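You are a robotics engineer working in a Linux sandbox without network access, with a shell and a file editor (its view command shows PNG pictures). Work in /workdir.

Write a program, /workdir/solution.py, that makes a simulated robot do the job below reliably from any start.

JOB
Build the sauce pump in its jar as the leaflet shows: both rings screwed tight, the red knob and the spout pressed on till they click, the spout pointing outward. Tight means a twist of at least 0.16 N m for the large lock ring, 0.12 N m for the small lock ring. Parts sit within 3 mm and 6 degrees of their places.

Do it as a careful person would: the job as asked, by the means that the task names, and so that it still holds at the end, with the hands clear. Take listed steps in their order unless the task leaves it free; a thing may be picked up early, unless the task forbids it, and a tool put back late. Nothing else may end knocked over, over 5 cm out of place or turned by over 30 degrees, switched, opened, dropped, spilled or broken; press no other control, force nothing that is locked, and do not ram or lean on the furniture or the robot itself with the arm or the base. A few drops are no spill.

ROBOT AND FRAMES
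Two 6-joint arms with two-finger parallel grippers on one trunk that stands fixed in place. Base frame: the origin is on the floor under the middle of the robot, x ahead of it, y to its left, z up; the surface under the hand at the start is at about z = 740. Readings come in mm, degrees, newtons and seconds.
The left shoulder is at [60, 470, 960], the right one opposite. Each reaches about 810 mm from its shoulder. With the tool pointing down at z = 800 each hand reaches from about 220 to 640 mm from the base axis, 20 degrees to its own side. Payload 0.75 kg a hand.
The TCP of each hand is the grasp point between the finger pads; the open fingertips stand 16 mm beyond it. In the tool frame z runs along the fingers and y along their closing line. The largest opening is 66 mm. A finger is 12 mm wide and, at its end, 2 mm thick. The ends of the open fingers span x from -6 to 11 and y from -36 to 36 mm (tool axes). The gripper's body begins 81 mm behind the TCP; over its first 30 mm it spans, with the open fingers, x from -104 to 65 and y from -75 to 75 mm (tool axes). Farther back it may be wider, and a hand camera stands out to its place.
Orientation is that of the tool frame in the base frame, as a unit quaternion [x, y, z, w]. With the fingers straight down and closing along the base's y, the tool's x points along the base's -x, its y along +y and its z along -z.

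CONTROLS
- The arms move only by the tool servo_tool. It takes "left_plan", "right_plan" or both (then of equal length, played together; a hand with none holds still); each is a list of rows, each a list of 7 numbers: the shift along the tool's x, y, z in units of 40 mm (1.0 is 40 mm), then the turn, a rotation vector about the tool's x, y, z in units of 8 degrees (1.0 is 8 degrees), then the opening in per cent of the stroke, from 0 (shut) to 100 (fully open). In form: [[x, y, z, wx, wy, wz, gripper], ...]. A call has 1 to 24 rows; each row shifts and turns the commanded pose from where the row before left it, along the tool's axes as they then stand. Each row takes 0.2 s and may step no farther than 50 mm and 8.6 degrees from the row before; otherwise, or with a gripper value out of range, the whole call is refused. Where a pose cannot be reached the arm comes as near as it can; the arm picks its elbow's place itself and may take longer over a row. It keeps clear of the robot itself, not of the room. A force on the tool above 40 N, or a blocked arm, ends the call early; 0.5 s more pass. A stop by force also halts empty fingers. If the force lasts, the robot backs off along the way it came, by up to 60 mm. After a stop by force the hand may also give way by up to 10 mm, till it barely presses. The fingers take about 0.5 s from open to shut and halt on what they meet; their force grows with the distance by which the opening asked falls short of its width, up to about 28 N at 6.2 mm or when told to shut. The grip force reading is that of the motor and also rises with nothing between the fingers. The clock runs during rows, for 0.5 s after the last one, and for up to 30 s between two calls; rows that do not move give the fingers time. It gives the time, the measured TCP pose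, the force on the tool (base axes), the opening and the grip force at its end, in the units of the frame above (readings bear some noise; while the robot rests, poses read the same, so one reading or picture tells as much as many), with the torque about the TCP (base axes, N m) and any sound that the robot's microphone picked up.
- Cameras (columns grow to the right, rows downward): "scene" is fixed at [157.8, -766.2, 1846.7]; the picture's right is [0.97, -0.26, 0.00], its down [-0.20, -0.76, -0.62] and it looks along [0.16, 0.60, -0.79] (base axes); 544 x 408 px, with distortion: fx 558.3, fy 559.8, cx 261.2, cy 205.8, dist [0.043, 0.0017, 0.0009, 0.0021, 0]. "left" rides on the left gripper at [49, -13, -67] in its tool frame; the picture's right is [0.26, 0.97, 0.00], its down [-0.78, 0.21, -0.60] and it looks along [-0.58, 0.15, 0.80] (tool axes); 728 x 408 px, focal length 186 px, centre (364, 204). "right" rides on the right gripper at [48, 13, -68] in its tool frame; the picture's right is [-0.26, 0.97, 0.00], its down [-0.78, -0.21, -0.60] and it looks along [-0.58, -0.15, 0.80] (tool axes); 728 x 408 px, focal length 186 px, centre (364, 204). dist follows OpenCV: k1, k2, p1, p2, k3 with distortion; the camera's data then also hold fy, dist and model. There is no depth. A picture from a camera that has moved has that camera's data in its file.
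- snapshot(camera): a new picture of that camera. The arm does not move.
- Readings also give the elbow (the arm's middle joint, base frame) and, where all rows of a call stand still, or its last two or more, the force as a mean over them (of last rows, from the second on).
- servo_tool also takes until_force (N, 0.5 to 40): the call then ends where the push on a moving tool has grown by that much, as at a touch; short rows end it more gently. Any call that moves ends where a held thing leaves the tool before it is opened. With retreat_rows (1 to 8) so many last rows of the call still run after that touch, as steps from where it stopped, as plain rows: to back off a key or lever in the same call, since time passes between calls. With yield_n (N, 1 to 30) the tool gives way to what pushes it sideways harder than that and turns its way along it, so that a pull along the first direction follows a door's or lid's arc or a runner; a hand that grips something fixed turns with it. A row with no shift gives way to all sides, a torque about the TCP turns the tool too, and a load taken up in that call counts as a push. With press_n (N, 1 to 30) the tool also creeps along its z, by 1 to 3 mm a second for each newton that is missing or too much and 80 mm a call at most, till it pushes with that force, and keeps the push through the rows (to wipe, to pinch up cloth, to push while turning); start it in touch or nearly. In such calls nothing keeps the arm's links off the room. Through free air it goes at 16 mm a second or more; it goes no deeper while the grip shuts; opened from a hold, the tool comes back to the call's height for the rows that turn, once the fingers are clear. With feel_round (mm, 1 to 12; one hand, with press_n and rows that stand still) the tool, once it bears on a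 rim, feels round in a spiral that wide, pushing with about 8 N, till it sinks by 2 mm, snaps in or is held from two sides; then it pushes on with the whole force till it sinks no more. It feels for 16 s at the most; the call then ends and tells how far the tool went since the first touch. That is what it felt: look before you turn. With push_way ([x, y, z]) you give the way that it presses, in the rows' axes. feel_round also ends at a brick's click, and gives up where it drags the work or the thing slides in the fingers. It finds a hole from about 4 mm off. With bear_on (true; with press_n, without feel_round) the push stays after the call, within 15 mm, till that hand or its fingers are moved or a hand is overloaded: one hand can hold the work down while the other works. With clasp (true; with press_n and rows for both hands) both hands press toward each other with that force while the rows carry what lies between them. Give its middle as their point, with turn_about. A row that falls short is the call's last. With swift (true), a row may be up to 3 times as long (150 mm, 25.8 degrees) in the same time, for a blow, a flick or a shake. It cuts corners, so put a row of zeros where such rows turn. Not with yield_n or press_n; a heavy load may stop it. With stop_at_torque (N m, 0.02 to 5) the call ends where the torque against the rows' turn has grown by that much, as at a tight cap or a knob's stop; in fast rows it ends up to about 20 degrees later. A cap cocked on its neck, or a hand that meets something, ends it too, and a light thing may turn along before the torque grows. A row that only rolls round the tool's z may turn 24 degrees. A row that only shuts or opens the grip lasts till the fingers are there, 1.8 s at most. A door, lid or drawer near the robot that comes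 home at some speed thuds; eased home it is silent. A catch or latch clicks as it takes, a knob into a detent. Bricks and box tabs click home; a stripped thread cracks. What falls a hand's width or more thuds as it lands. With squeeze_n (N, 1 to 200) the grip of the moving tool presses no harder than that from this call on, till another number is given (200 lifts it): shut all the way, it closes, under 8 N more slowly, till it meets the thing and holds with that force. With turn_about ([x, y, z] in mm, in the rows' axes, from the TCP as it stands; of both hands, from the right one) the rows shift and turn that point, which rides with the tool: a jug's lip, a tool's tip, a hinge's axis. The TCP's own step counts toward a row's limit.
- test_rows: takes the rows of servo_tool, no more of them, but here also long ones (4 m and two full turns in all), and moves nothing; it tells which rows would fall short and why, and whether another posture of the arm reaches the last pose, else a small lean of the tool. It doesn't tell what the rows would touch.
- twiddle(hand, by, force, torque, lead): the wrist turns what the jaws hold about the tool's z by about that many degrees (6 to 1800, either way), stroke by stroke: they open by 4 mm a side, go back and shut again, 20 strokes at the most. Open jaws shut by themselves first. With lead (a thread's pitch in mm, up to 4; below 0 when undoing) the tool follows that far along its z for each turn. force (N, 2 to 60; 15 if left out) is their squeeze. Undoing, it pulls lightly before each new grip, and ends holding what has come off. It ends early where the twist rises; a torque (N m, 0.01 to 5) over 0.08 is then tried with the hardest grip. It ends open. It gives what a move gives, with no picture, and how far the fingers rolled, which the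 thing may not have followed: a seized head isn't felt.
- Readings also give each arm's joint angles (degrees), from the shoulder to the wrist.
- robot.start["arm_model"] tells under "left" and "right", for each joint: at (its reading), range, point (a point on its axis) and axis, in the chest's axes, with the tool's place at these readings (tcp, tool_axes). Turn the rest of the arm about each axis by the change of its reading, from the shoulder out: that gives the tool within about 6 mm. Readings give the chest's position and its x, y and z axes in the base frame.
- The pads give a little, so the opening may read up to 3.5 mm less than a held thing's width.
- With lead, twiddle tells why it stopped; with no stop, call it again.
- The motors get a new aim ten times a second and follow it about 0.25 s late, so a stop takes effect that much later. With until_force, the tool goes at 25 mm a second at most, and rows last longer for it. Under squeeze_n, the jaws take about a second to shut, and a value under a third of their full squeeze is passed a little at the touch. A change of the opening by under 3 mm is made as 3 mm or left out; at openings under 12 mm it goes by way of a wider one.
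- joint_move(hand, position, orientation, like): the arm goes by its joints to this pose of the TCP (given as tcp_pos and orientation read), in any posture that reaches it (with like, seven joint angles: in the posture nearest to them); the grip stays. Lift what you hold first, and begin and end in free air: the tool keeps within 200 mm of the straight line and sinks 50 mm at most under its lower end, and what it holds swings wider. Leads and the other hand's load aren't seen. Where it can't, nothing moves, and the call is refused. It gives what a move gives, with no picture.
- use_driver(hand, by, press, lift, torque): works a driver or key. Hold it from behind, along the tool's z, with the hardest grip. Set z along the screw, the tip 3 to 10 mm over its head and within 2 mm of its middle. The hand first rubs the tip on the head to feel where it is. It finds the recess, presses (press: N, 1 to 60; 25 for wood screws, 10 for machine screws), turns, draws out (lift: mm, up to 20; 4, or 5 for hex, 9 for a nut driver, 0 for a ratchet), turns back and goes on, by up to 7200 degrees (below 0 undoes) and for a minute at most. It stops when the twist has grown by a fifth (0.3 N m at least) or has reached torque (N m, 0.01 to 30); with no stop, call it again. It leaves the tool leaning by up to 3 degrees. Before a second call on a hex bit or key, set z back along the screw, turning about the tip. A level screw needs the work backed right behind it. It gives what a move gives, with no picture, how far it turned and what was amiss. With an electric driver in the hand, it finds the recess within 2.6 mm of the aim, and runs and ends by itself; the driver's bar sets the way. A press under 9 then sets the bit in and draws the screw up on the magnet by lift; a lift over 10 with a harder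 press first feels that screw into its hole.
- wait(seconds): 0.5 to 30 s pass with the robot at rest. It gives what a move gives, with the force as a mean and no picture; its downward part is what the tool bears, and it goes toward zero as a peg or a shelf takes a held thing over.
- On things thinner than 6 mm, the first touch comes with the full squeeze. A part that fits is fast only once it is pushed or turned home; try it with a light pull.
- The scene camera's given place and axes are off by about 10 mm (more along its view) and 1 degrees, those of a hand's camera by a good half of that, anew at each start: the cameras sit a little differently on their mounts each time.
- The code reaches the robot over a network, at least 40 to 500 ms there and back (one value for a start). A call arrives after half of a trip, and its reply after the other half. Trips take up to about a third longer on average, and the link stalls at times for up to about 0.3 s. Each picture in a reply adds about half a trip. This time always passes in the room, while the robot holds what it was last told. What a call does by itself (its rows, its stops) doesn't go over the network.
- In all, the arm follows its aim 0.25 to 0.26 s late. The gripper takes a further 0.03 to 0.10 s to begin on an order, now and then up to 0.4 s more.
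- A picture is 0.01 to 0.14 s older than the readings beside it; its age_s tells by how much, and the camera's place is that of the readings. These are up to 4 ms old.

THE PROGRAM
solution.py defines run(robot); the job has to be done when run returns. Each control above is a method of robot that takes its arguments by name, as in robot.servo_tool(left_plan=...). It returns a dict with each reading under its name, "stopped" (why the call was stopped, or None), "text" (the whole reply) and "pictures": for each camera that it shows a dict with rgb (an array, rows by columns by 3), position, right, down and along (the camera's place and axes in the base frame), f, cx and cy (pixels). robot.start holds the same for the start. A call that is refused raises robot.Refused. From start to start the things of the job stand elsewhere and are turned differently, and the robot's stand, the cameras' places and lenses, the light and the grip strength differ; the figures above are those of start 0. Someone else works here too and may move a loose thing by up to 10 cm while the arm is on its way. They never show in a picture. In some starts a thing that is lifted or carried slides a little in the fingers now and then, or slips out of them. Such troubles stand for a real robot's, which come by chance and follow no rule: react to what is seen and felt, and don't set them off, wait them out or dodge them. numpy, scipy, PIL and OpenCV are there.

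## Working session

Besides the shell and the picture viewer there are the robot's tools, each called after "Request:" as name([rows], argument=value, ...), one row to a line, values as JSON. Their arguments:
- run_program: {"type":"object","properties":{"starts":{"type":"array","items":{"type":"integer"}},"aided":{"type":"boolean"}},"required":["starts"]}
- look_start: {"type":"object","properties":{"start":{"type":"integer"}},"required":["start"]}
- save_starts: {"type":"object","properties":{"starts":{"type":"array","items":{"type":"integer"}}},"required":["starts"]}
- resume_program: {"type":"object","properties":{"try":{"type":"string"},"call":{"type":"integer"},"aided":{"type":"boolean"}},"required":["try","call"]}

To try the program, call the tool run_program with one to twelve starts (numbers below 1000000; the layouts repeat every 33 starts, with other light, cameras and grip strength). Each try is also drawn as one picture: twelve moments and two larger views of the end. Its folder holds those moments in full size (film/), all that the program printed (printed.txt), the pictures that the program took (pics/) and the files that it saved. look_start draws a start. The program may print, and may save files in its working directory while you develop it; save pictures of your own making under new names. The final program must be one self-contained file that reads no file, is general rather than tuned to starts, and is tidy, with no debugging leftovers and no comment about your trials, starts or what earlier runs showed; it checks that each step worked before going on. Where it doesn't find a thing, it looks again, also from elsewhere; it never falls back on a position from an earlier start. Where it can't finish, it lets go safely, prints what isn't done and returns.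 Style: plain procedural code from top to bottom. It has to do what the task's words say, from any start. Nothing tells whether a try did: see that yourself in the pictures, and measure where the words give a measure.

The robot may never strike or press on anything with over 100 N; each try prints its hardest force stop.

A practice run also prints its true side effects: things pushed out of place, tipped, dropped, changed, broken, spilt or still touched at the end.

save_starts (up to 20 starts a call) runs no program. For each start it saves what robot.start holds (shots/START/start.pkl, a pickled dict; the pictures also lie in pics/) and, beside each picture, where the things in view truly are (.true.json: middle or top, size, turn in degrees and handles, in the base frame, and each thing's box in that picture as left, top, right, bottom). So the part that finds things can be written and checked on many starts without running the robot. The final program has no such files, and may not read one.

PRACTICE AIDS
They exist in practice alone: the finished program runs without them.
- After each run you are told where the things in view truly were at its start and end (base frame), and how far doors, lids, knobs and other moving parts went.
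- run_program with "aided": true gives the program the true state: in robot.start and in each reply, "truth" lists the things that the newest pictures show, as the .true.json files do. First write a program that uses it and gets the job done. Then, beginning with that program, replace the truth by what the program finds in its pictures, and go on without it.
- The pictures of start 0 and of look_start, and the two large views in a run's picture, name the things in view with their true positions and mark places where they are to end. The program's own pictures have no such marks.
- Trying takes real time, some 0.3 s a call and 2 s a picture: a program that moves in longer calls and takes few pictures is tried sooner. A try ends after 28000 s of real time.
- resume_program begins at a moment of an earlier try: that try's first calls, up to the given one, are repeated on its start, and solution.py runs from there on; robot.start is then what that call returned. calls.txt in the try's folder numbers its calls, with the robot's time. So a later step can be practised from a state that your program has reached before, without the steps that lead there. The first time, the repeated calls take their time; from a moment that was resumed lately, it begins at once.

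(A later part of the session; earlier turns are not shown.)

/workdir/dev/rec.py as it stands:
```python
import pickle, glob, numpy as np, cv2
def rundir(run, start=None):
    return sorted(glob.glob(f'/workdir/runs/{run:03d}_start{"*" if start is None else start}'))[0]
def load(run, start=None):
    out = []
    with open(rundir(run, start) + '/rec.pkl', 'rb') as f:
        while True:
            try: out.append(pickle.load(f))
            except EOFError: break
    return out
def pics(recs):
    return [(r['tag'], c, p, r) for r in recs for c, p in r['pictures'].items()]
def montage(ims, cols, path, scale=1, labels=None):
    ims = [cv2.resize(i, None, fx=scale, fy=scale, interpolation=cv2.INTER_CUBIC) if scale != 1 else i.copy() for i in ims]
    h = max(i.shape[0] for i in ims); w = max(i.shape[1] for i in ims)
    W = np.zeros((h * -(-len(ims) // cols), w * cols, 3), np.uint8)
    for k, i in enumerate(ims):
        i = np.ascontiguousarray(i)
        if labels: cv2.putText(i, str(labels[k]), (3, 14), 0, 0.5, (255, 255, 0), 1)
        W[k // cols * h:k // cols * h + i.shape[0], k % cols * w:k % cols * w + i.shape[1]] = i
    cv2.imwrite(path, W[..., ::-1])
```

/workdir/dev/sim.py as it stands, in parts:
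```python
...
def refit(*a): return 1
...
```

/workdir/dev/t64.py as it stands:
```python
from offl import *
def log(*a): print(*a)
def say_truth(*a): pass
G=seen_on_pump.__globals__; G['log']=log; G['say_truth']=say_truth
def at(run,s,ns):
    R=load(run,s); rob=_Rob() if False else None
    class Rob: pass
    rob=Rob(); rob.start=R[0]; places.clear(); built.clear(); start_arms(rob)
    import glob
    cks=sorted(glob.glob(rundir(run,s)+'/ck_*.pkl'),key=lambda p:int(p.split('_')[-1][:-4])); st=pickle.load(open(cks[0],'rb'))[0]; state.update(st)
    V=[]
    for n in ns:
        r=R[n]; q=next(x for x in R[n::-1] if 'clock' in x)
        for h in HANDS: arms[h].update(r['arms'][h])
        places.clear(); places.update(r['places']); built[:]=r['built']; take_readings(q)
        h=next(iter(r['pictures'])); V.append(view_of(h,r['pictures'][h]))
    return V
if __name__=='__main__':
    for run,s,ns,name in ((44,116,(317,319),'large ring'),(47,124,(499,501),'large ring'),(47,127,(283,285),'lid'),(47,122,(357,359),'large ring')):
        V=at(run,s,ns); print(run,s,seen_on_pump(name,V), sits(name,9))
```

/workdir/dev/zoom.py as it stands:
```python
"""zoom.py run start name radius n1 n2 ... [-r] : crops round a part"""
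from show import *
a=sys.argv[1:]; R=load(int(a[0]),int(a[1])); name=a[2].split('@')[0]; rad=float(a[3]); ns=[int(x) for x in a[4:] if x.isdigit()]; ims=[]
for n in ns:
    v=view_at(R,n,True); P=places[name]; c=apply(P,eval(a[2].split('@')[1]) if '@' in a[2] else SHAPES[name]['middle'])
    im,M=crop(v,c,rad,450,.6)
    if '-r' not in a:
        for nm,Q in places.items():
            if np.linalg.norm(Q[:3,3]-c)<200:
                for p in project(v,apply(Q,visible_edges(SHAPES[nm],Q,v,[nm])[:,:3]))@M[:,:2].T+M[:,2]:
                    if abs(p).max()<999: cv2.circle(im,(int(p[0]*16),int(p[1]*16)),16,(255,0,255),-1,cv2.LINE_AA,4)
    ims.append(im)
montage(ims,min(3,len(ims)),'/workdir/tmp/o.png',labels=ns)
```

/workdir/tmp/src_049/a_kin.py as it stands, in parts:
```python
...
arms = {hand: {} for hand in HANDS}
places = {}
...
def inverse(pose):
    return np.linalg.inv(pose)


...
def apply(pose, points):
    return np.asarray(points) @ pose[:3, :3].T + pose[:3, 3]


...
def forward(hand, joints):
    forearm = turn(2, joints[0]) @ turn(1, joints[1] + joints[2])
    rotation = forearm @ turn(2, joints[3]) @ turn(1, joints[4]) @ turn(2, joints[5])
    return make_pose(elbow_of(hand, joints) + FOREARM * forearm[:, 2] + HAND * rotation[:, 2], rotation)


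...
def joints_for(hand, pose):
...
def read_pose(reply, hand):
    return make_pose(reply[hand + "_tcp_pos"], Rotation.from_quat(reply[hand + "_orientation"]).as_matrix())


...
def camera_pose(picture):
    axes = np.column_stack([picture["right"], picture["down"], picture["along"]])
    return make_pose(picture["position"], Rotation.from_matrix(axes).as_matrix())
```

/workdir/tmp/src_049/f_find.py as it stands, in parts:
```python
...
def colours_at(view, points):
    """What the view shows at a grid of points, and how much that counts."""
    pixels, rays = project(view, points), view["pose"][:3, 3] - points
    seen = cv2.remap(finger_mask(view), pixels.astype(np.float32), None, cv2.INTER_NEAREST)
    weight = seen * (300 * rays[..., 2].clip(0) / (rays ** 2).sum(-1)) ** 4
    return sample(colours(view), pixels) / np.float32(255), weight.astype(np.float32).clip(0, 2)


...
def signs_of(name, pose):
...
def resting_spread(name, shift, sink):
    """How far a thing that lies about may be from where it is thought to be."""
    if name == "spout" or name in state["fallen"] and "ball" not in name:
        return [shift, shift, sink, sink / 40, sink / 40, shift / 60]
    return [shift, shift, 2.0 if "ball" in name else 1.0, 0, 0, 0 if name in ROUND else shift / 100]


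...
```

```bash
cd /workdir; for s in 134 135 136; do echo "== $s"; grep -E "TROUBLE|INJECT|SEARCH|found |RELAY|PARK|PICK|STATION" -A0 runs/050_start$s/log.txt | grep -v "^--" | cut -c1-150 | head -64; done
```

```text
== 134
  77.9 #48 RELAY body
  77.9 #48 PICK body left cost 40.9 [645.32 241.58 866.9 ] yaw 165.3 tilt 139.0 [0. 0. 0.]
 116.0 #51 SEARCH body [635.99 214.07 805.29]
 125.9 #59    found 0.06336958143375745 [637.1  213.79 740.09] yaw -119.7 tilt 0.0
 183.2 #96    found 0.07847243600013648 [637.61 214.58 739.28] yaw -119.8 tilt 0.0
 183.2 #96 TROUBLE the body is not to be seen
 183.2 #96 RELAY body
 183.2 #96 PICK body left cost 40.9 [645.32 241.58 866.9 ] yaw 165.3 tilt 139.0 [0. 0. 0.]
 216.0 #99 SEARCH body [635.99 214.07 805.29]
 226.0 #107    found 0.1421803353240396 [635.09 214.33 739.92] yaw -119.2 tilt 0.0
 283.2 #144    found 0.14944733986618416 [635.48 214.78 739.73] yaw -119.7 tilt 0.0
 300.2 #152 PARK body [330. 210. 741.] yaw 90.0 tilt 0.0
 316.3 #161 TROUBLE the body is not where it was set down
 316.3 #161 SEARCH body [330.93 210.27 807.  ]
 330.0 #169    found 0.3113512275507554 [330.58 212.62 742.03] yaw 89.7 tilt 0.5
 330.0 #169 PICK body right cost 29.4 [323.59 176.42 865.83] yaw 44.7 tilt 138.0 [-33.1  -83.66   0.  ]
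 380.1 #196 PICK large ball right cost 5.6 [ 311.3  -124.72  760.34] yaw -120.0 tilt 180.0 [0. 0. 0.]
 407.3 #218 PICK small ball right cost 7.1 [386.93  -4.78 758.74] yaw -120.0 tilt 180.0 [0. 0. 0.]
 423.0 #230 INJECTED DROP small ball row 9 of 14 [ 461.91 -227.68  909.61] yaw -145.6 tilt 179.6
 424.1 #231 TROUBLE the right hand was stopped: the held thing left the tool (injected)
 429.8 #237 SEARCH small ball [ 457.9  -231.12  900.29]
 440.3 #245    found 0.38636486981100854 [ 451.74 -200.99  741.09] yaw 0.0 tilt 0.0
 440.3 #245 PICK small ball right cost 20.8 [ 453.9  -197.25  760.12] yaw 60.0 tilt 147.0 [0. 0. 0.]
 479.3 #270 RELAY spring
 479.3 #270 PICK spring left cost 12.2 [506.35 368.1  785.29] yaw -105.0 tilt 165.0 [0. 0. 0.]
 498.0 #282 PARK spring [345.   0. 741.] yaw -30.0 tilt 0.0
 511.5 #291 PICK spring right cost 6.1 [346.68   2.32 785.92] yaw -120.0 tilt 180.0 [0. 0. 0.]
 544.8 #317 RELAY rod
 544.8 #317 PICK rod left cost 9.3 [450.57 359.38 840.24] yaw 150.0 tilt 180.0 [0. 0. 0.]
 560.6 #328 PARK rod [345.   0. 741.] yaw -30.0 tilt 0.0
 573.9 #336 PICK rod right cost 4.6 [346.23   2.09 839.86] yaw -120.0 tilt 180.0 [0. 0. 0.]
 608.5 #361 RELAY lid
 608.5 #361 PICK lid left cost 19.2 [494.11 216.57 769.5 ] yaw 81.0 tilt 180.0 [0. 0. 0.]
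 647.6 #372 PARK lid [360. -30. 741.] yaw -90.0 tilt 0.0
 651.8 #373 INJECTED DROP lid row 11 of 16 [358.14 -16.44 834.26] yaw 89.5 tilt 179.5
 652.9 #374 TROUBLE the left hand was stopped: the held thing left the tool (injected)
 658.0 #378 SEARCH lid [358.52 -29.3  817.86]
 672.7 #387    found 0.4476191481308593 [386.43  11.2  751.54] yaw -93.2 tilt 16.0
 672.7 #387 PICK lid right cost 14.6 [377.68  -3.51 779.18] yaw -89.8 tilt 160.3 [0. 0. 0.]
 726.9 #427 PICK bush right cost 12.4 [364.7  107.48 767.53] yaw 45.0 tilt 150.0 [0. 0. 0.]
 764.7 #457 PICK large ring right cost 15.9 [555.1   33.13 765.61] yaw -135.0 tilt 139.0 [0. 0. 0.]
 781.1 #468 TROUBLE the right hand was stopped: stopped in row 7 (right hand): the held thing left the tool; the commanded pose is now the measured on
 783.2 #470 SEARCH large ring [558.84  33.21 918.88]
 798.5 #480    found 0.3243631092566744 [559.55  62.98 743.98] yaw 0.2 tilt 1.7
 798.5 #480 RELAY large ring
 798.5 #480 PICK large ring left cost 13.8 [557.31  65.05 766.86] yaw 135.2 tilt 156.0 [0. 0. 0.]
 817.7 #494 PARK large ring [345.   0. 741.] yaw 15.0 tilt 0.0
 829.7 #502 PICK large ring right cost 6.3 [344.34  -0.57 768.49] yaw -120.0 tilt 168.0 [0. 0. 0.]
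 849.7 #515 TROUBLE the right hand was stopped: stopped in row 5 (right hand): the held thing left the tool; the commanded pose is now the measured on
 854.6 #519 SEARCH large ring [356.29 -50.81 851.74]
 864.0 #527    found 0.6451655208487014 [335.54  -5.31 740.58] yaw -0.4 tilt 0.7
 864.0 #527 PICK large ring right cost 6.2 [336.42  -3.71 767.  ] yaw -120.4 tilt 180.0 [0. 0. 0.]
 971.5 #599 RELAY small ring
 971.5 #599 RELAY small ring
 971.5 #599 TROUBLE the small ring cannot be picked up
 971.5 #599 RELAY small ring
 971.5 #599 RELAY small ring
 971.5 #599 TROUBLE the small ring cannot be picked up
 971.5 #599 RELAY small ring
 971.5 #599 RELAY small ring
 971.5 #599 TROUBLE the small ring cannot be picked up
 971.5 #599 RELAY small ring
 971.5 #599 RELAY small ring
 971.5 #599 TROUBLE the small ring cannot be picked up
== 135
  78.0 #48 STATION [294.    48.   740.86] ['first collar', 'second collar', 'spout', 'small ball'] right
  78.0 #48 PICK spout right cost 9.4 [360.85  82.93 756.33] yaw 81.6 tilt 157.7 [0. 0. 0.]
 126.1 #59 PARK spout [ 257.72 -175.42  757.62] yaw 60.0 tilt 101.0
 141.9 #68 STATION [294.    48.   740.86] ['first collar', 'second collar', 'small ball'] right
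 141.9 #68 PICK first collar right cost 5.6 [373.85 -15.91 759.  ] yaw -105.0 tilt 168.0 [0. 0. 0.]
 149.3 #70 SEARCH first collar [373.94 -15.6  745.48]
 158.8 #78    found 0.35717746266692824 [341.59 -69.87 740.44] yaw 0.0 tilt 0.0
 158.8 #78 PICK first collar right cost 5.1 [343.32 -68.87 759.06] yaw -150.0 tilt 180.0 [0. 0. 0.]
 169.5 #88 PARK first collar [ 405.   -165.    740.56] yaw 45.0 tilt 0.0
 171.8 #89 INJECTED DROP first collar row 4 of 11 [ 384.58 -133.44  821.  ] yaw -120.4 tilt 179.4
 172.9 #90 TROUBLE the right hand was stopped: the held thing left the tool (injected)
 177.9 #94 SEARCH first collar [ 383.3  -134.87  809.32]
 187.2 #102    found 0.3348802661703206 [358.48 -99.08 740.62] yaw -0.1 tilt 3.9
 187.2 #102 STATION [294.    48.   740.86] ['second collar', 'small ball'] right
 187.2 #102 PICK small ball right cost 8.8 [292.82  23.66 768.06] yaw -180.0 tilt 168.0 [0. 0. 0.]
 203.5 #113 PARK small ball [ 405.   -165.    740.56] yaw 0.0 tilt 0.0
 213.5 #121 STATION [294.    48.   740.86] ['second collar'] right
 213.5 #121 PICK second collar right cost 5.9 [301.48  26.36 759.05] yaw -105.0 tilt 180.0 [0. 0. 0.]
 230.2 #132 PARK second collar [ 375.   -210.    740.56] yaw -90.0 tilt 0.0
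 241.4 #140 STATION [294.    48.   740.86] [] right
 278.8 #168 PICK body left cost 5.2 [505.75 241.01 869.56] yaw 108.7 tilt 180.0 [0. 0. 0.]
 300.2 #180 INJECTED DROP body row 7 of 21 [ 457.77  187.69 1018.86] yaw 120.8 tilt 179.2
 301.3 #181 TROUBLE the left hand was stopped: the held thing left the tool (injected)
 304.4 #183 SEARCH body [482.11 204.86 957.37]
 314.9 #192    found 0.5244057660226635 [524.11 212.72 761.44] yaw 26.1 tilt 91.1
 314.9 #192 RELAY body
 314.9 #192 PICK body left cost 41.1 [518.91 149.17 770.29] yaw 119.7 tilt 158.9 [-32.92  18.25   0.  ]
 348.2 #203 PARK body [555.   270.   740.56] yaw -15.0 tilt 0.0
 368.1 #212 PICK body left cost 5.3 [529.7  280.2  867.73] yaw -119.9 tilt 180.0 [0. 0. 0.]
 408.1 #240 PICK large ball right cost 7.8 [ 573.66 -172.07  760.69] yaw -180.0 tilt 168.0 [0. 0. 0.]
 446.1 #266 PICK small ball right cost 6.3 [ 405.77 -161.93  758.81] yaw -150.0 tilt 180.0 [0. 0. 0.]
 481.2 #291 PICK spring left cost 6.7 [616.59 340.04 786.43] yaw 165.0 tilt 168.0 [0. 0. 0.]
 496.7 #302 INJECTED DROP spring row 10 of 19 [411.88 155.63 909.07] yaw 137.6 tilt 169.3
 497.8 #303 TROUBLE the left hand was stopped: the held thing left the tool (injected)
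 500.0 #305 SEARCH spring [412.38 155.28 886.6 ]
 510.1 #314    found 0.035896966408058485 [368.42  14.85 771.78] yaw -2.9 tilt 89.0
 566.2 #351    found 0.3006967873801588 [678.23  28.01 761.09] yaw 178.1 tilt 91.9
 566.2 #351 RELAY spring
 566.2 #351 RELAY spring
 566.2 #351 TROUBLE the spring cannot be picked up
 566.2 #351 RELAY spring
 566.2 #351 RELAY spring
 566.2 #351 TROUBLE the spring cannot be picked up
 566.2 #351 RELAY spring
 566.2 #351 RELAY spring
 566.2 #351 TROUBLE the spring cannot be picked up
 566.2 #351 RELAY spring
 566.2 #351 RELAY spring
 566.2 #351 TROUBLE the spring cannot be picked up
 566.2 #351 RELAY spring
 566.2 #351 RELAY spring
 566.2 #351 TROUBLE the spring cannot be picked up
== 136
  74.8 #48 STATION [318.    12.   741.94] ['lid', 'first collar'] right
  74.8 #48 PICK lid left cost 6.0 [360.23 134.82 770.08] yaw 89.2 tilt 180.0 [0. 0. 0.]
 118.0 #59 PARK lid [300.   210.   740.87] yaw -90.0 tilt 0.0
 128.2 #67 STATION [318.    12.   741.94] ['first collar'] right
 128.2 #67 PICK first collar right cost 6.2 [310.33 -64.01 760.27] yaw 0.0 tilt 180.0 [0. 0. 0.]
 149.9 #79 PARK first collar [ 375.   -270.    740.87] yaw 180.0 tilt 0.0
 165.2 #88 STATION [318.    12.   741.94] [] right
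 195.4 #110 PICK body left cost 13.2 [610.89 218.73 869.21] yaw 126.8 tilt 147.0 [0. 0. 0.]
 236.0 #135 PICK large ball right cost 6.0 [ 488.2  -177.44  760.59] yaw -120.0 tilt 180.0 [0. 0. 0.]
 256.2 #147 INJECTED DROP large ball row 11 of 14 [329.73  15.71 937.54] yaw -115.9 tilt 179.7
 257.3 #148 TROUBLE the right hand was stopped: the held thing left the tool (injected)
 264.1 #154 SEARCH large ball [329.36  14.45 927.46]
 278.5 #163    found 0.06925651121928136 [350.42 -87.02 740.79] yaw 0.0 tilt 0.0
 334.1 #200    found 0.1754457016042832 [ 690.75 -217.67  741.88] yaw 0.0 tilt 0.0
 334.1 #200 RELAY large ball
 334.1 #200 PICK large ball right cost 14.5 [ 685.23 -219.15  759.85] yaw -165.0 tilt 139.0 [0. 0. 0.]
 367.2 #202 SEARCH large ball [ 690.75 -217.67  750.37]
 376.2 #210    found 0.06475994947502449 [ 683.63 -133.87  759.07] yaw 0.0 tilt 0.0
 434.3 #248    found 0.15002307761282346 [678.17 186.02 741.81] yaw 0.0 tilt 0.0
 434.3 #248 PICK large ball left cost 11.3 [673.23 188.88 759.85] yaw 150.0 tilt 139.0 [0. 0. 0.]
 445.9 #251 SEARCH large ball [678.17 186.02 750.37]
 454.6 #259    found 0.06187727511946698 [677.64 141.61 750.29] yaw -0.0 tilt 0.0
 509.5 #296    found 0.13103347257197825 [ 690.17 -217.93  741.83] yaw 0.0 tilt 0.0
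 509.5 #296 PICK large ball right cost 14.1 [ 684.66 -219.41  759.85] yaw -165.0 tilt 139.0 [0. 0. 0.]
 518.4 #298 SEARCH large ball [ 690.17 -217.93  750.37]
 527.4 #306    found 0.07630386396394119 [ 684.05 -117.93  758.83] yaw 0.0 tilt 0.0
 585.9 #344    found 0.10901981564933984 [521.57 440.63 759.55] yaw -0.0 tilt 0.0
 585.9 #344 PICK large ball left cost 15.5 [524.99 434.71 778.26] yaw -60.0 tilt 132.0 [0. 0. 0.]
 599.3 #347 SEARCH large ball [521.57 440.63 769.05]
 613.5 #355    found 0.09958636682399497 [563.49 469.77 741.  ] yaw 0.0 tilt 0.0
 669.3 #392    found 0.16096663012726156 [ 689.89 -217.57  741.75] yaw -0.0 tilt 0.0
 669.3 #392 PICK large ball right cost 13.9 [ 684.38 -219.05  759.85] yaw -165.0 tilt 139.0 [0. 0. 0.]
 676.9 #394 SEARCH large ball [ 689.89 -217.57  750.37]
 685.9 #402    found 0.09724285987511971 [ 687.61 -117.96  750.27] yaw 0.0 tilt 0.0
 744.1 #440    found 0.08954073594548635 [676.77 183.58 741.4 ] yaw -0.0 tilt 0.0
 744.1 #440 TROUBLE the large ball is not to be seen
 744.1 #440 RELAY large ball
 744.1 #440 PICK large ball right cost 13.9 [ 684.38 -219.05  759.85] yaw -165.0 tilt 139.0 [0. 0. 0.]
 777.1 #442 SEARCH large ball [ 689.89 -217.57  750.37]
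 786.0 #450    found 0.09307169732438547 [ 687.68 -114.47  750.14] yaw 0.0 tilt 0.0
 844.1 #488    found 0.09654533712220967 [525.27 454.55 758.2 ] yaw -0.0 tilt 0.0
 844.1 #488 TROUBLE the large ball is not to be seen
 844.1 #488 RELAY large ball
 844.1 #488 PICK large ball right cost 13.9 [ 684.38 -219.05  759.85] yaw -165.0 tilt 139.0 [0. 0. 0.]
 878.5 #492 SEARCH large ball [ 691.93 -219.57  750.99]
 887.8 #500    found 0.10459630592021842 [ 687.77 -117.97  750.33] yaw 0.0 tilt 0.0
 945.6 #538    found 0.1096367629335758 [677.13 184.22 741.45] yaw -0.0 tilt 0.0
 945.6 #538 PICK large ball left cost 11.3 [671.61 185.69 759.85] yaw 165.0 tilt 139.0 [0. 0. 0.]
 960.1 #543 SEARCH large ball [678.89 189.05 750.64]
 969.1 #551    found 0.062321166605980104 [677.93 144.97 750.24] yaw 0.0 tilt 0.0
1024.8 #588    found 0.15923624174847673 [ 690.01 -217.37  741.81] yaw -0.0 tilt 0.0
1024.8 #588 PICK large ball right cost 14.0 [ 684.5  -218.85  759.85] yaw -165.0 tilt 139.0 [0. 0. 0.]
1032.0 #590 SEARCH large ball [ 690.01 -217.37  750.37]
1041.1 #598    found 0.08028893851947963 [681.42 -97.03 759.39] yaw 0.0 tilt 0.0
1098.7 #636    found 0.18498123078671447 [678.23 186.66 741.91] yaw -0.0 tilt 0.0
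1098.7 #636 PICK large ball left cost 11.2 [673.28 189.52 759.85] yaw 150.0 tilt 139.0 [0. 0. 0.]
1109.0 #639 SEARCH large ball [678.23 186.66 750.37]
1117.7 #647    found 0.05856541203724905 [677.59 144.53 750.24] yaw -0.0 tilt 0.0
1172.7 #684    found 0.16764265156923114 [ 690.49 -217.71  742.15] yaw -0.0 tilt 0.0
1172.7 #684 PICK large ball right cost 14.3 [ 684.98 -219.19  759.85] yaw -165.0 tilt 139.0 [0. 0. 0.]
1179.7 #686 SEARCH large ball [ 690.49 -217.71  750.37]
1188.5 #694    found 0.07324255147779518 [ 694.06 -221.8   750.12] yaw 0.0 tilt 0.0
1246.6 #732    found 0.10368795848728905 [526.22 454.41 758.02] yaw -0.0 tilt 0.0
1246.6 #732 RELAY large ball
```

```bash
cd /workdir; sed -n 1,62p runs/050_start134/log.txt | cut -c1-150 | grep -v "truth \(large\|small\|first\|second\|knob\|spout\|lid\|rod\|spring\|bush\)"; cd dev; python zoom.py 50 134 body 110 50 53 55 57 59 160 -z 2>&1 | tail -3; cat t60.py | head -30
```

```text
  77.9 #48 FOUND lid [492.07 203.73 741.  ] yaw -99.0 tilt 0.0
  77.9 #48 FOUND jar [ 419.55 -279.    741.76] yaw -0.7 tilt 0.0
  77.9 #48       truth jar [420.0, -275.0, 796.0] yaw 0.0 tilt 0
  77.9 #48 FOUND body [635.99 214.07 739.29] yaw -119.7 tilt 0.0
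  77.9 #48       truth body [630.0, 218.0, 806.0] yaw -119.0 tilt 0
  77.9 #48 FOUND drying block [ 605.08 -176.82  742.58] yaw 89.4 tilt 0.0
  77.9 #48 FOUND knob [438.63  60.45 740.24] yaw 0.0 tilt 0.0
  77.9 #48 FOUND rod [448.83 360.38 741.24] yaw 0.0 tilt 0.0
  77.9 #48 FOUND bush [369.82 112.6  739.71] yaw -0.0 tilt 0.0
  77.9 #48 FOUND first collar [ 481.35 -188.71  741.76] yaw 0.0 tilt 0.0
  77.9 #48 FOUND second collar [393.24 169.08 741.12] yaw 0.0 tilt 0.0
  77.9 #48 FOUND spout [479.67 -53.33 758.05] yaw -33.0 tilt 101.0
  77.9 #48 FOUND large ring [559.14  37.16 741.  ] yaw 0.0 tilt 0.0
  77.9 #48 FOUND small ring [618.91 -61.2  740.55] yaw -0.0 tilt 0.0
  77.9 #48 FOUND spring [505.12 363.48 741.18] yaw 0.0 tilt 0.0
  77.9 #48 FOUND large ball [ 310.3  -126.46  740.34] yaw -0.0 tilt 0.0
  77.9 #48 FOUND small ball [385.93  -6.51 740.24] yaw -0.0 tilt 0.0
  77.9 #48 CHECKPOINT survey
  77.9 #48 RELAY body
  77.9 #48 PICK body left cost 40.9 [645.32 241.58 866.9 ] yaw 165.3 tilt 139.0 [0. 0. 0.]
 116.0 #51    refit body [636.86 214.17 740.4 ] yaw -119.6 tilt 0.0 moved [-0.52  0.71  1.11] share 0.28 n 142
 116.0 #51    sighted body share 0.28 colour 0.03
 116.0 #51       truth body [630.0, 218.0, 806.0] yaw -119.0 tilt 0
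 116.0 #51 SEARCH body [635.99 214.07 805.29]
 125.9 #59    found 0.06336958143375745 [637.1  213.79 740.09] yaw -119.7 tilt 0.0
 125.9 #59       truth body [630.0, 218.0, 806.0] yaw -119.0 tilt 0
 183.2 #96    found 0.07847243600013648 [637.61 214.58 739.28] yaw -119.8 tilt 0.0
 183.2 #96       truth body [630.0, 218.0, 806.0] yaw -119.0 tilt 0
 183.2 #96 TROUBLE the body is not to be seen
 183.2 #96 RELAY body
 183.2 #96 PICK body left cost 40.9 [645.32 241.58 866.9 ] yaw 165.3 tilt 139.0 [0. 0. 0.]
 216.0 #99    refit body [637.43 214.34 740.04] yaw -120.0 tilt 0.0 moved [-0.95  1.12  0.75] share 0.25 n 146
 216.0 #99    sighted body share 0.25 colour 0.03
 216.0 #99       truth body [630.0, 218.0, 806.0] yaw -119.0 tilt 0
 216.0 #99 SEARCH body [635.99 214.07 805.29]
 226.0 #107    found 0.1421803353240396 [635.09 214.33 739.92] yaw -119.2 tilt 0.0
 226.0 #107       truth body [630.0, 218.0, 806.0] yaw -119.0 tilt 0
 283.2 #144    found 0.14944733986618416 [635.48 214.78 739.73] yaw -119.7 tilt 0.0
 283.2 #144       truth body [630.0, 218.0, 806.0] yaw -119.0 tilt 0
 297.2 #149       settled 0 [ 0.5  -0.58  0.53]
 298.7 #150    width 34.6 32.7
 300.2 #152    in hand body [ 1.93 -0.09 -0.16] [ 0.16 -0.42  0.76] share 0.31 n 183
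 300.2 #152 PARK body [330. 210. 741.] yaw 90.0 tilt 0.0
 309.2 #155    in hand body [ 0.02 -0.02  0.37] [ 0.17 -0.81 -0.27] share 0.31 n 184
 313.4 #158    set [329.73 210.84 743.14] yaw 90.1 tilt 0.1 [1.4 0.7 5. ]
 316.3 #161    refit body [329.55 210.75 741.24] yaw 90.1 tilt 0.0 moved [0.48 1.37 0.24] share 0.35 n 139
 316.3 #161    sighted body share 0.35 colour 0.04
 316.3 #161       truth body [325.0, 212.0, 806.0] yaw 90.0 tilt 0
 316.3 #161 TROUBLE the body is not where it was set down
 316.3 #161 SEARCH body [330.93 210.27 807.  ]
    h=[c for c in R[i]['pictures'] if c!='scene'][0]
      ~~~~~~~~~~~~~~~~~~~~~~~~~~~~~~~~~~~~~~~~~~~^^^
IndexError: list index out of range
from offl import *
import glob
for f in sorted(glob.glob('/workdir/runs/04[2-7]_start*')):
    cks=sorted(glob.glob(f+'/ck_*.pkl'),key=lambda p:int(p.split('_')[-1][:-4]))
    if not cks: continue
    s,a,p,b=pickle.load(open(cks[0],'rb'))
    v,m=s['calibration']
    print(f[-12:], 'inl %4d of %4d'%((abs(m)<0.003).sum(),len(m)), end=' ')
    for h in HANDS:
        mm=inverse(a[h]['given mount'])@a[h]['mount']
        print(h[0],np.degrees(a[h]['offsets']).round(1),mm[:3,3].round(1),np.degrees(Rotation.from_matrix(mm[:3,:3]).as_rotvec()).round(1),a[h]['base'].round(1),end=' ')
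    print()
```

```bash
cd /workdir/dev; python - <<'E'
from rec import *
R=load(50,134); print([r['n'] for r in R[48:170] if r.get('pictures')])
E
python zoom.py 50 134 body 110 51 53 55 57 59 161 2>&1 | tail -3; sed -i 's/04\[2-7\]/0[45][09]/' t60.py; python t60.py
```

```text
[48, 51, 53, 55, 57, 59, 61, 63, 65, 67, 69, 71, 73, 75, 77, 80, 82, 84, 86, 88, 90, 92, 94, 96, 99, 101, 103, 105, 107, 109, 111, 113, 115, 117, 119, 121, 123, 125, 128, 130, 132, 134, 136, 138, 140, 142, 144, 152, 155, 161, 163, 165, 167, 169]
040_start108 inl 2783 of 3859 l [ 1.3  0.1 -0.  -2.7  1.9 -1.8] [  3.2 -10.    4.9] [ 0.2  0.1 -0.1] [0.1 0.3 0.1] r [-0.4  0.   0.   2.6 -0.6  1.9] [-2.  -1.5 -2. ] [-0.3 -0.5  0.5] [-0.1 -0.3 -0.1] 
040_start111 inl 2522 of 3386 l [-1.8  0.1  0.   4.3 -1.6  1.5] [-5.6 -0.   5.4] [ 0.7 -0.4 -0.9] [-0.2 -0.2 -0.2] r [ 0.6  0.   0.  -2.7  0.2 -0.6] [-2.4 -2.7  2.8] [0.3 0.3 0.2] [0.2 0.2 0.2] 
040_start113 inl 3456 of 4458 l [-1.3 -0.  -0.   3.3  0.   2.7] [ 1.2 -3.2 -1.8] [ 0.1  0.1 -0.5] [-0.1 -0.1 -0.3] r [ 0.3  0.   0.2 -1.2  0.6 -2.3] [-4.  -1.5  5.4] [-0.5  0.3  0. ] [0.1 0.1 0.3] 
040_start117 inl 2342 of 3207 l [-0.  -0.  -0.   0.3  0.1 -0.4] [ 0.1 -3.2  0.9] [ 0.3  0.1 -0.8] [ 0.1 -0.1  0.1] r [ 0.6  0.   0.  -1.3 -0.7  3.6] [ -1.1   3.3 -11. ] [ 0.4 -0.5  0.2] [-0.1  0.1 -0.1] 
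040_start120 inl 1762 of 2457 l [-0.4 -0.1 -0.1  0.8 -1.4 -5.1] [-2.5  6.5  4.8] [-0.4 -0.  -0.5] [-0.  -0.1 -0. ] r [ 0.3 -0.  -0.  -1.3 -0.9 -2.7] [ 5.2 -0.3  3.1] [ 0.4 -0.7  0.1] [0.  0.1 0. ] 
040_start125 inl 3870 of 5320 l [ 1.   0.   0.2  1.3  3.  -1. ] [-3.9  0.2  1.6] [ 0.2  0.3 -0.3] [ 0.3 -0.1 -0.1] r [ 1.5 -0.   0.  -0.4 -3.5  2.5] [-1.9 -4.4 -4. ] [-0.1  0.1 -0. ] [-0.3  0.1  0.1] 
049_start124 inl 2540 of 3650 l [-1.9  0.1 -0.1  4.1 -0.5  0.3] [ 2.8  1.4 16.8] [-0.6 -0.  -0.4] [-0.2 -0.  -0.1] r [ 0.2  0.  -0.  -1.9  1.7  0.3] [ 1.6 -0.2 -6.7] [-0.5  0.5  0.1] [0.2 0.  0.1] 
049_start128 inl 3167 of 4346 l [-0.8 -0.  -0.   2.9 -0.2  0.8] [2.  0.6 2.6] [-0.   0.2 -0.1] [ 0.  -0.3  0. ] r [ 0.9 -0.1 -0.1 -2.2 -0.9 -0.7] [5.6 2.3 5.7] [ 0.  -0.3  0.1] [-0.   0.3 -0. ] 
049_start129 inl 3453 of 4448 l [ 1.1  0.  -0.  -4.  -1.2  1.3] [-0.4  7.7 10.9] [0.1 0.2 0.4] [0.3 0.1 0.1] r [ 0.7 -0.   0.  -2.7 -0.8 -0.5] [-3.2  0.3  2.5] [ 0.4 -0.3 -0.2] [-0.3 -0.1 -0.1] 
049_start130 inl 2449 of 3488 l [-0.7  0.   0.   0.2 -0.1 -1.1] [-3.6 -1.1 -0.6] [ 0.3 -0.1 -0.5] [-0.1  0.1  0.1] r [-0.2  0.1  0.1 -0.6  2.7  0.7] [ -2.9   2.4 -15. ] [-0.4  0.3  0.4] [ 0.1 -0.1 -0.1] 
049_start131 inl 2084 of 3047 l [ 0.6  0.   0.1 -2.4  1.   0.1] [ 2.6 -2.2  1.3] [-0.2  0.4 -0.6] [0.1 0.1 0.3] r [ 0.2  0.1  0.1 -1.5  1.9 -1.2] [-0.4 -1.3 -4.5] [ 0.1  0.5 -0.3] [-0.1 -0.1 -0.3] 
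049_start141 inl 2231 of 3151 l [ 1.2  0.  -0.  -2.7  1.9 -1.9] [-5.1  0.5  2.5] [ 0.4 -0.1 -0.7] [0.1 0.2 0.2] r [-0.3  0.   0.   2.6 -0.6  2. ] [-1.3  4.9 11.9] [-0.1 -0.3 -0.2] [-0.1 -0.2 -0.2] 
050_start133 inl 1950 of 2629 l [-0.5  0.   0.1  0.1  0.6 -1.7] [ 4.5 -0.4  3.4] [-0.1 -0.3 -0.2] [-0.2  0.  -0.1] r [-0.6  0.   0.1  0.8  3.  -5.6] [-9.4  2.4  1. ] [-0.4 -0.7  0.1] [ 0.2 -0.   0.1] 
050_start134 inl 2416 of 3420 l [-1.9 -0.  -0.2  3.7 -2.  -0.9] [-4.6  0.4  4. ] [0.3 0.1 0.4] [-0.4  0.  -0.2] r [-1.3 -0.1 -0.1  1.6  1.7 -0.3] [0.1 1.9 1.7] [-0.1  0.1  0.4] [ 0.4 -0.   0.2] 
050_start135 inl 3544 of 4720 l [ 0.2  0.   0.   1.2 -1.8  0.6] [-3.6 -3.7 -2.1] [-0.1 -0.4  0.2] [-0.1 -0.  -0.3] r [-0.7 -0.2 -0.   3.4 -4.   1.4] [ 4.5 -7.9 -3.1] [-0.1 -0.2  0.6] [0.1 0.  0.3] 
050_start136 inl 2169 of 3027 l [ 0.1  0.   0.1 -1.1  0.9 -0.4] [7.2 4.4 0.8] [-0.3 -0.  -0.3] [ 0.1 -0.1  0. ] r [ 0.6  0.   0.1 -2.6  1.3  1.3] [ 4.1 -1.8 -0.7] [ 0.5 -0.2  0.1] [-0.1  0.1 -0. ] 
050_start137 inl 2885 of 3859 l [-0.  -0.   0.1 -1.9 -2.2 -6.5] [3.5 2.3 8.8] [ 0.1 -0.2  0.2] [ 0.  0. -0.] r [ 0.   0.   0.1 -2.1  0.7  0.6] [ 1.3  2.9 -3.1] [-0.4  0.3  0.2] [-0. -0.  0.] 
050_start138 inl 3163 of 4316 l [ 0.  -0.1 -0.1  1.1  1.8 -0.5] [-2.9 -2.1 -6.5] [-0.3  0.1  0.1] [-0.  -0.1 -0.1] r [-0.2 -0.1 -0.1  1.6  0.2 -2. ] [ 0.9 -7.5 -0.7] [-0.  -0.3  0.5] [0.  0.1 0.1] 
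```

View /workdir/tmp/o.png

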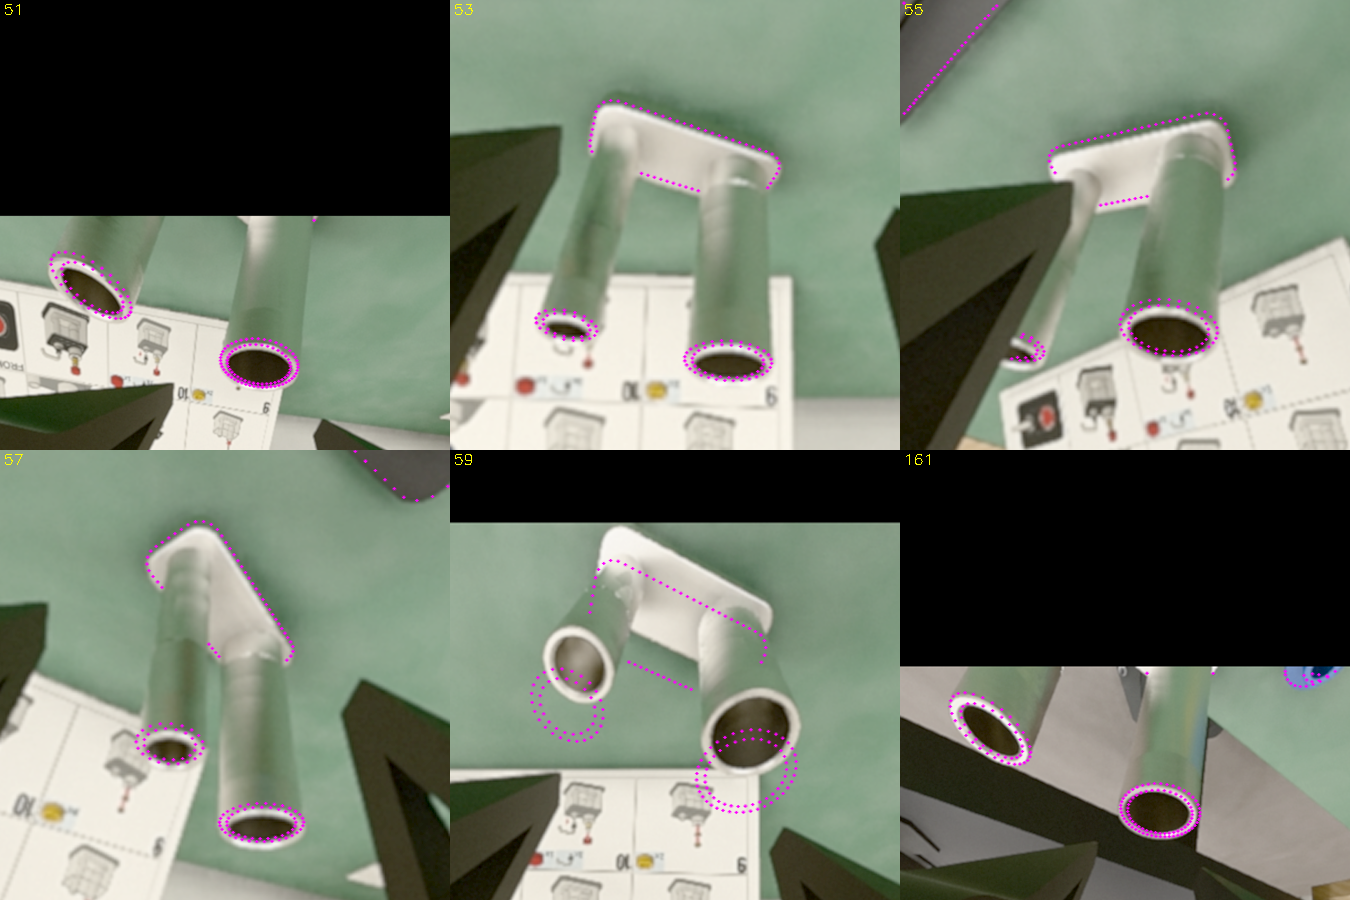

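```bash
cd /workdir/dev; cat > t72.py <<'E'
from t64 import *
R=load(50,134)
for n in (52,53,54,55,56,57,58,59,60):
    r=R[n]
    if 'clock' in r: print(n,r['clock'],r['left_tcp_pos'],r['left_joint angles'],len(r['call'][1].get('left_plan',[])),r['stopped'])
    else:
        p=r['pictures']['left']; V=at(50,134,[n]); print(n,'pic',p['position'],p.get('age_s'),np.degrees(V[0]['joints']).round(1), (V[0]['tool']@inverse(forward('left',V[0]['joints'])))[:3,3].round(1), (forward('left',V[0]['joints'])@arms['left']['given mount'])[:3,3].round(1))
for n in (51,161):
    V=at(50,134,[n]); refit('body',V,resting_spread('body',4,0.7))
    for pts,c in signs_of('body',places['body']):
        sh,w=colours_at(V[0],apply(places['body'],pts)[None]); print(n,c,w.sum().round(2),((sh*w[...,None]).sum((0,1))/(w.sum()+1e-6)).round(2))
E
python t72.py; sed -n 60,174p ../src/a_kin.py
```

```text
52 118.1 [533.8, 266.8, 904.3] [22.0, 26.8, 0.0, 83.2, 3.7, 57.0, -1.1] 6 None
53 pic [472.9 281.1 960.8] 0.026 [-22.   26.6  83.4  -3.7  56.9   1. ] [ 47.4  44.9 -35.8] [472.9 281.1 961. ]
54 120.3 [614.5, 306.8, 906.2] [11.7, 43.6, 0.0, 53.7, 14.3, 74.7, -48.3] 7 None
55 pic [572.5 355.8 959.7] 0.033 [-11.6  43.3  54.2 -14.5  74.3  48.4] [ 42.3  51.8 -43.2] [572.3 356.5 959.8]
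56 123.6 [558.2, 180.3, 903.6] [32.6, 43.4, 0.0, 53.8, -7.4, 74.6, 46.6] 12 None
57 pic [502.3 156.1 962.3] 0.039 [-32.7  43.3  53.9   7.4  74.6 -46.7] [ 59.7  30.6 -35.8] [502.4 156.1 962.1]
58 125.9 [636.1, 226.9, 916.8] [21.7, 58.5, 0.0, 22.6, 3.7, 86.8, -0.5] 7 None
59 pic [576.9 241.9 975.2] 0.043 [-21.7  57.5  24.6  -3.6  85.5   0.5] [ 55.8  32.  -41.3] [576.2 242.3 974.2]
60 129.2 [295.4, 121.0, 967.1] [54.3, 15.2, 0.0, 87.8, 3.7, 79.2, 54.9] 10 None
   refit body [636.86 214.17 740.4 ] yaw -119.6 tilt 0.0 moved [-0.52  0.71  1.11] share 0.28 n 142
51 [0. 0. 0. 0. 0. 1.] 66.0 [0. 0. 0. 0. 0. 1.]
51 [0. 0. 0. 0. 1. 0.] 66.0 [0.   0.   0.06 0.   0.94 0.  ]
51 [0. 0. 0. 0. 0. 1.] 66.0 [0.   0.   0.   0.   0.   0.98]
51 [0. 0. 0. 0. 1. 0.] 66.0 [0.   0.   0.58 0.   0.41 0.  ]
51 [0. 0. 0. 0. 0. 1.] 16.0 [1. 0. 0. 0. 0. 0.]
   refit body [329.55 210.75 741.24] yaw 90.1 tilt 0.0 moved [0.48 1.37 0.24] share 0.35 n 139
161 [0. 0. 0. 0. 0. 1.] 66.0 [0. 0. 0. 0. 0. 1.]
161 [0. 0. 0. 0. 1. 0.] 66.0 [0.   0.   0.14 0.   0.86 0.  ]
161 [0. 0. 0. 0. 0. 1.] 66.0 [0. 0. 0. 0. 0. 1.]
161 [0. 0. 0. 0. 1. 0.] 66.0 [0.   0.   0.34 0.   0.66 0.  ]
161 [0. 0. 0. 0. 0. 1.] 16.0 [1. 0. 0. 0. 0. 0.]
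def shifted(pose, shift):
    return make_pose(pose[:3, 3] + shift, pose[:3, :3])


def small_pose(values):
    return make_pose(values[:3], cv2.Rodrigues(np.array(values[3:6], float))[0])


def nudge(frame, values):
    return frame @ small_pose(values) @ inverse(frame)


def apply(pose, points):
    return np.asarray(points) @ pose[:3, :3].T + pose[:3, 3]


def unit(vectors):
    return vectors / np.maximum(np.linalg.norm(vectors, axis=-1, keepdims=True), 1e-9)


def wrap(angle):
    return (angle + np.pi) % (2 * np.pi) - np.pi


def yaw_of(pose):
    return np.arctan2(pose[1, 0], pose[0, 0])


def tilt_of(pose):
    return np.degrees(np.arccos(np.clip(pose[2, 2], -1, 1)))


def pointing(heading, lean=0.0, roll=0.0):
    """Tool axes: fingers down, leaning toward heading (degrees), the camera behind them."""
    return turn(2, np.radians(heading)) @ turn(1, np.radians(180 - lean)) @ turn(2, np.radians(roll))


def robust_fit(residuals, values, spread, scales, prior=None):
    """Gauss-Newton with Cauchy weights of the given scales and a Gaussian prior."""
    values, spread = np.array(values, float), np.asarray(spread, float)
    prior = values.copy() if prior is None else prior
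    for scale in scales:
        miss = residuals(values)
        slopes = np.array([(residuals(values + step) - miss) / 1e-4 for step in np.diag(spread * 1e-4)]).T
        weights = 1 / (scale ** 2 + miss ** 2)
        normal = slopes.T @ (slopes * weights[:, None]) + np.eye(len(values))
        values -= spread * np.linalg.solve(normal, slopes.T @ (miss * weights) + (values - prior) / spread)
    return values, spread * np.sqrt(np.diag(np.linalg.inv(normal)))


# ---------------------------------------------------------------- the arms

def forward(hand, joints):
    forearm = turn(2, joints[0]) @ turn(1, joints[1] + joints[2])
    rotation = forearm @ turn(2, joints[3]) @ turn(1, joints[4]) @ turn(2, joints[5])
    return make_pose(elbow_of(hand, joints) + FOREARM * forearm[:, 2] + HAND * rotation[:, 2], rotation)


def elbow_of(hand, joints):
    slope = joints[1] + ELBOW_OFFSET
    way = [np.sin(slope) * np.cos(joints[0]), np.sin(slope) * np.sin(joints[0]), np.cos(slope)]
    return arms[hand]["shoulder"] + UPPER_ARM * np.array(way)


def joints_for(hand, pose):
    wrist = pose[:3, 3] - HAND * pose[:3, 2] - arms[hand]["shoulder"]
    span = min(np.linalg.norm(wrist), UPPER_ARM + FOREARM)
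    waist = np.arctan2(wrist[1], wrist[0])
    rise = np.arccos(np.clip((UPPER_ARM ** 2 + span ** 2 - FOREARM ** 2) / (2 * UPPER_ARM * span), -1, 1))
    bend = np.arccos(np.clip((span ** 2 - UPPER_ARM ** 2 - FOREARM ** 2) / (2 * UPPER_ARM * FOREARM), -1, 1))
    shoulder = np.arctan2(np.hypot(*wrist[:2]), wrist[2]) - rise - ELBOW_OFFSET
    elbow = bend + ELBOW_OFFSET
    rest = (turn(2, waist) @ turn(1, shoulder + elbow)).T @ pose[:3, :3]
    return np.array([waist, shoulder, elbow, np.arctan2(rest[1, 2], rest[0, 2]),
                     np.arccos(np.clip(rest[2, 2], -1, 1)), np.arctan2(rest[2, 1], -rest[2, 0])])


def readings_for(hand, pose):
    """The joint readings at which the hand truly has this pose."""
    return joints_for(hand, shifted(pose, -arms[hand]["base"])) - arms[hand]["offsets"]


def shoulder_load(hand, pose, name):
    """What the arm and a part weigh on the shoulder, in kg mm; it can lift about 1050."""
    points = np.array([elbow_of(hand, joints_for(hand, pose)), pose[:3, 3] - HAND * pose[:3, 2], pose[:3, 3]])
    return np.linalg.norm((points - arms[hand]["shoulder"])[:, :2], axis=1) @ [0.77, 0.7, 0.28 + WEIGHTS.get(name, 0.05)]


def reach_margin(hand, pose):
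    """Degrees to the nearest limit: of a joint, the stretched elbow, the shoulder's strength or the robot's stand."""
    joints = readings_for(hand, pose)
    stretch = joints[2] + min(arms[hand]["offsets"][2], 0) - ELBOW_OFFSET - np.radians(11)
    margin = np.degrees(min(stretch, (joints - JOINT_LOW).min(), (JOINT_HIGH - joints).min()))
    if arms[hand]["load"] in WEIGHTS:
        margin = min(margin, (1035 - shoulder_load(hand, pose, arms[hand]["load"])) / 10)
    if pose[0, 3] < 450:
        beyond = apply(forward(hand, joints), HAND_HULL)[:, [0, 2]] - STAND_EDGES
        margin = min(margin, (np.linalg.norm(beyond.clip(0), axis=1).min() - 4) / 3)
    return margin


def read_pose(reply, hand):
    return make_pose(reply[hand + "_tcp_pos"], Rotation.from_quat(reply[hand + "_orientation"]).as_matrix())


def true_pose(hand, joints=None):
    joints = arms[hand]["joints"] if joints is None else joints
    return shifted(forward(hand, joints + arms[hand]["offsets"]), arms[hand]["base"])


def camera_pose(picture):
    axes = np.column_stack([picture["right"], picture["down"], picture["along"]])
    return make_pose(picture["position"], Rotation.from_matrix(axes).as_matrix())
```

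```bash
cd /workdir/dev; cat > t73.py <<'E'
from t64 import *
R=load(50,134)
for n in (54,56,58,106):
    V=at(50,134,[n+1]); r=R[n]; c=R[n+1]['arms']['left']['command']
    print(n,'cmd',np.degrees(joints_for('left',c)).round(1),'read',np.degrees(joints_for('left',read_pose(r,'left'))).round(1),'t',r['clock']-[x for x in R[:n] if 'clock' in x][-1]['clock'])
    p=R[n+1]['pictures']['left']; tool=camera_pose(p)@inverse(arms['left']['given mount']); print('    pic',np.degrees(joints_for('left',tool)).round(1),tool[:3,3].round(1),r['left_tcp_pos'],p['age_s'], r['left_wrist_force'])
    for k in range(3): refit('body',V,[10,10,5,0.03,0.03,0.03],20)
    print(np.array(r['call'][1]['left_plan']).round(2)[-4:])
E
python t73.py; grep -n "match(" ../src/*.py
```

```text
54 cmd [-11.5  42.8  53.4 -14.6  74.6  48.6] read [-11.7  43.5  53.8 -14.4  74.7  48.3] t 2.200000000000003
    pic [-11.7  43.4  54.1 -14.5  74.4  48.3] [614.7 306.1 906.1] [614.5, 306.8, 906.2] 0.033 [-7.3, 1.3, 0.0]
   refit body [638.87 211.89 739.01] yaw -119.3 tilt 0.4 moved [ 0.46  3.58 -0.28] share 0.48 n 128
   refit body [638.9  211.88 738.95] yaw -119.3 tilt 0.4 moved [-0.    0.04 -0.06] share 0.48 n 128
   refit body [638.9  211.88 738.94] yaw -119.3 tilt 0.4 moved [ 0. -0. -0.] share 0.48 n 128
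[[ -0.16   0.34   0.     0.19  -0.02   0.75 100.  ]
 [ -0.12   0.35  -0.01   0.19  -0.04   0.79 100.  ]
 [ -0.08   0.37  -0.02   0.18  -0.05   0.84 100.  ]
 [  0.     0.     0.    -0.     0.    -0.   100.  ]]
56 cmd [-32.6  42.8  53.5   7.7  74.4 -47.1] read [-32.6  43.3  53.8   7.4  74.7 -46.7] t 3.299999999999997
    pic [-32.7  43.2  53.9   7.4  74.6 -46.7] [558.1 180.3 903.8] [558.2, 180.3, 903.6] 0.039 [-5.8, 3.3, -0.6]
   refit body [638.42 215.07 738.97] yaw -119.8 tilt 0.9 moved [-2.08  1.62 -0.31] share 0.41 n 139
   refit body [638.4  214.82 738.69] yaw -119.9 tilt 1.1 moved [ 0.23  0.1  -0.28] share 0.41 n 139
   refit body [638.38 214.78 738.61] yaw -119.9 tilt 1.2 moved [ 0.05  0.01 -0.08] share 0.41 n 139
[[  0.09  -0.3    0.    -0.19  -0.05  -0.77 100.  ]
 [  0.13  -0.28  -0.01  -0.18  -0.07  -0.78 100.  ]
 [  0.16  -0.27  -0.02  -0.17  -0.09  -0.8  100.  ]
 [ -0.    -0.     0.     0.    -0.    -0.   100.  ]]
58 cmd [-21.8  55.   26.6  -3.7  84.3   0.9] read [-21.7  58.5  22.6  -3.7  86.9   0.5] t 2.3000000000000114
    pic [-21.7  58.3  22.9  -3.6  86.5   0.4] [636.8 226.5 917.8] [636.1, 226.9, 916.8] 0.043 [5.5, -2.5, 0.8]
   refit body [626.56 223.23 730.02] yaw -119.7 tilt 1.4 moved [ -3.29 -12.72  -9.27] share 0.19 n 158
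   refit body [624.14 218.62 725.53] yaw -119.5 tilt 2.2 moved [ 5.12  0.26 -4.58] share 0.55 n 151
   refit body [624.18 218.67 725.41] yaw -119.5 tilt 2.2 moved [-0.07  0.01 -0.12] share 0.55 n 152
[[ -0.31   0.21  -0.04   0.2   -0.02   0.72 100.  ]
 [ -0.29   0.24  -0.04   0.19  -0.04   0.74 100.  ]
 [ -0.26   0.27  -0.05   0.19  -0.06   0.78 100.  ]
 [ -0.     0.     0.    -0.     0.     0.   100.  ]]
106 cmd [-21.9  55.2  26.2  -3.7  84.6   0.8] read [-21.8  55.9  26.2  -3.6  84.4   0.7] t 2.1999999999999886
    pic [-21.8  56.   25.7  -3.7  84.4   0.7] [637.5 225.4 927.2] [636.6, 226.4, 926.0] 0.031 [0.3, -0.1, 1.8]
   refit body [635.67 214.48 737.64] yaw -119.5 tilt 0.2 moved [-0.2  -0.48 -1.64] share 0.55 n 157
   refit body [635.66 214.46 737.6 ] yaw -119.4 tilt 0.2 moved [ 0.03  0.   -0.04] share 0.55 n 157
   refit body [635.66 214.46 737.61] yaw -119.4 tilt 0.2 moved [-0.   -0.    0.01] share 0.55 n 157
[[ -0.31   0.22  -0.04   0.19  -0.02   0.72 100.  ]
 [ -0.29   0.25  -0.05   0.19  -0.04   0.74 100.  ]
 [ -0.26   0.28  -0.05   0.18  -0.06   0.78 100.  ]
 [  0.     0.    -0.     0.    -0.    -0.   100.  ]]
../src/f_find.py:173:def match(name, pose, views):
../src/g_hand.py:45:    share, colour = refit(name, views, resting_spread(name, 4, 0.7)), match(name, places[name], views)
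```

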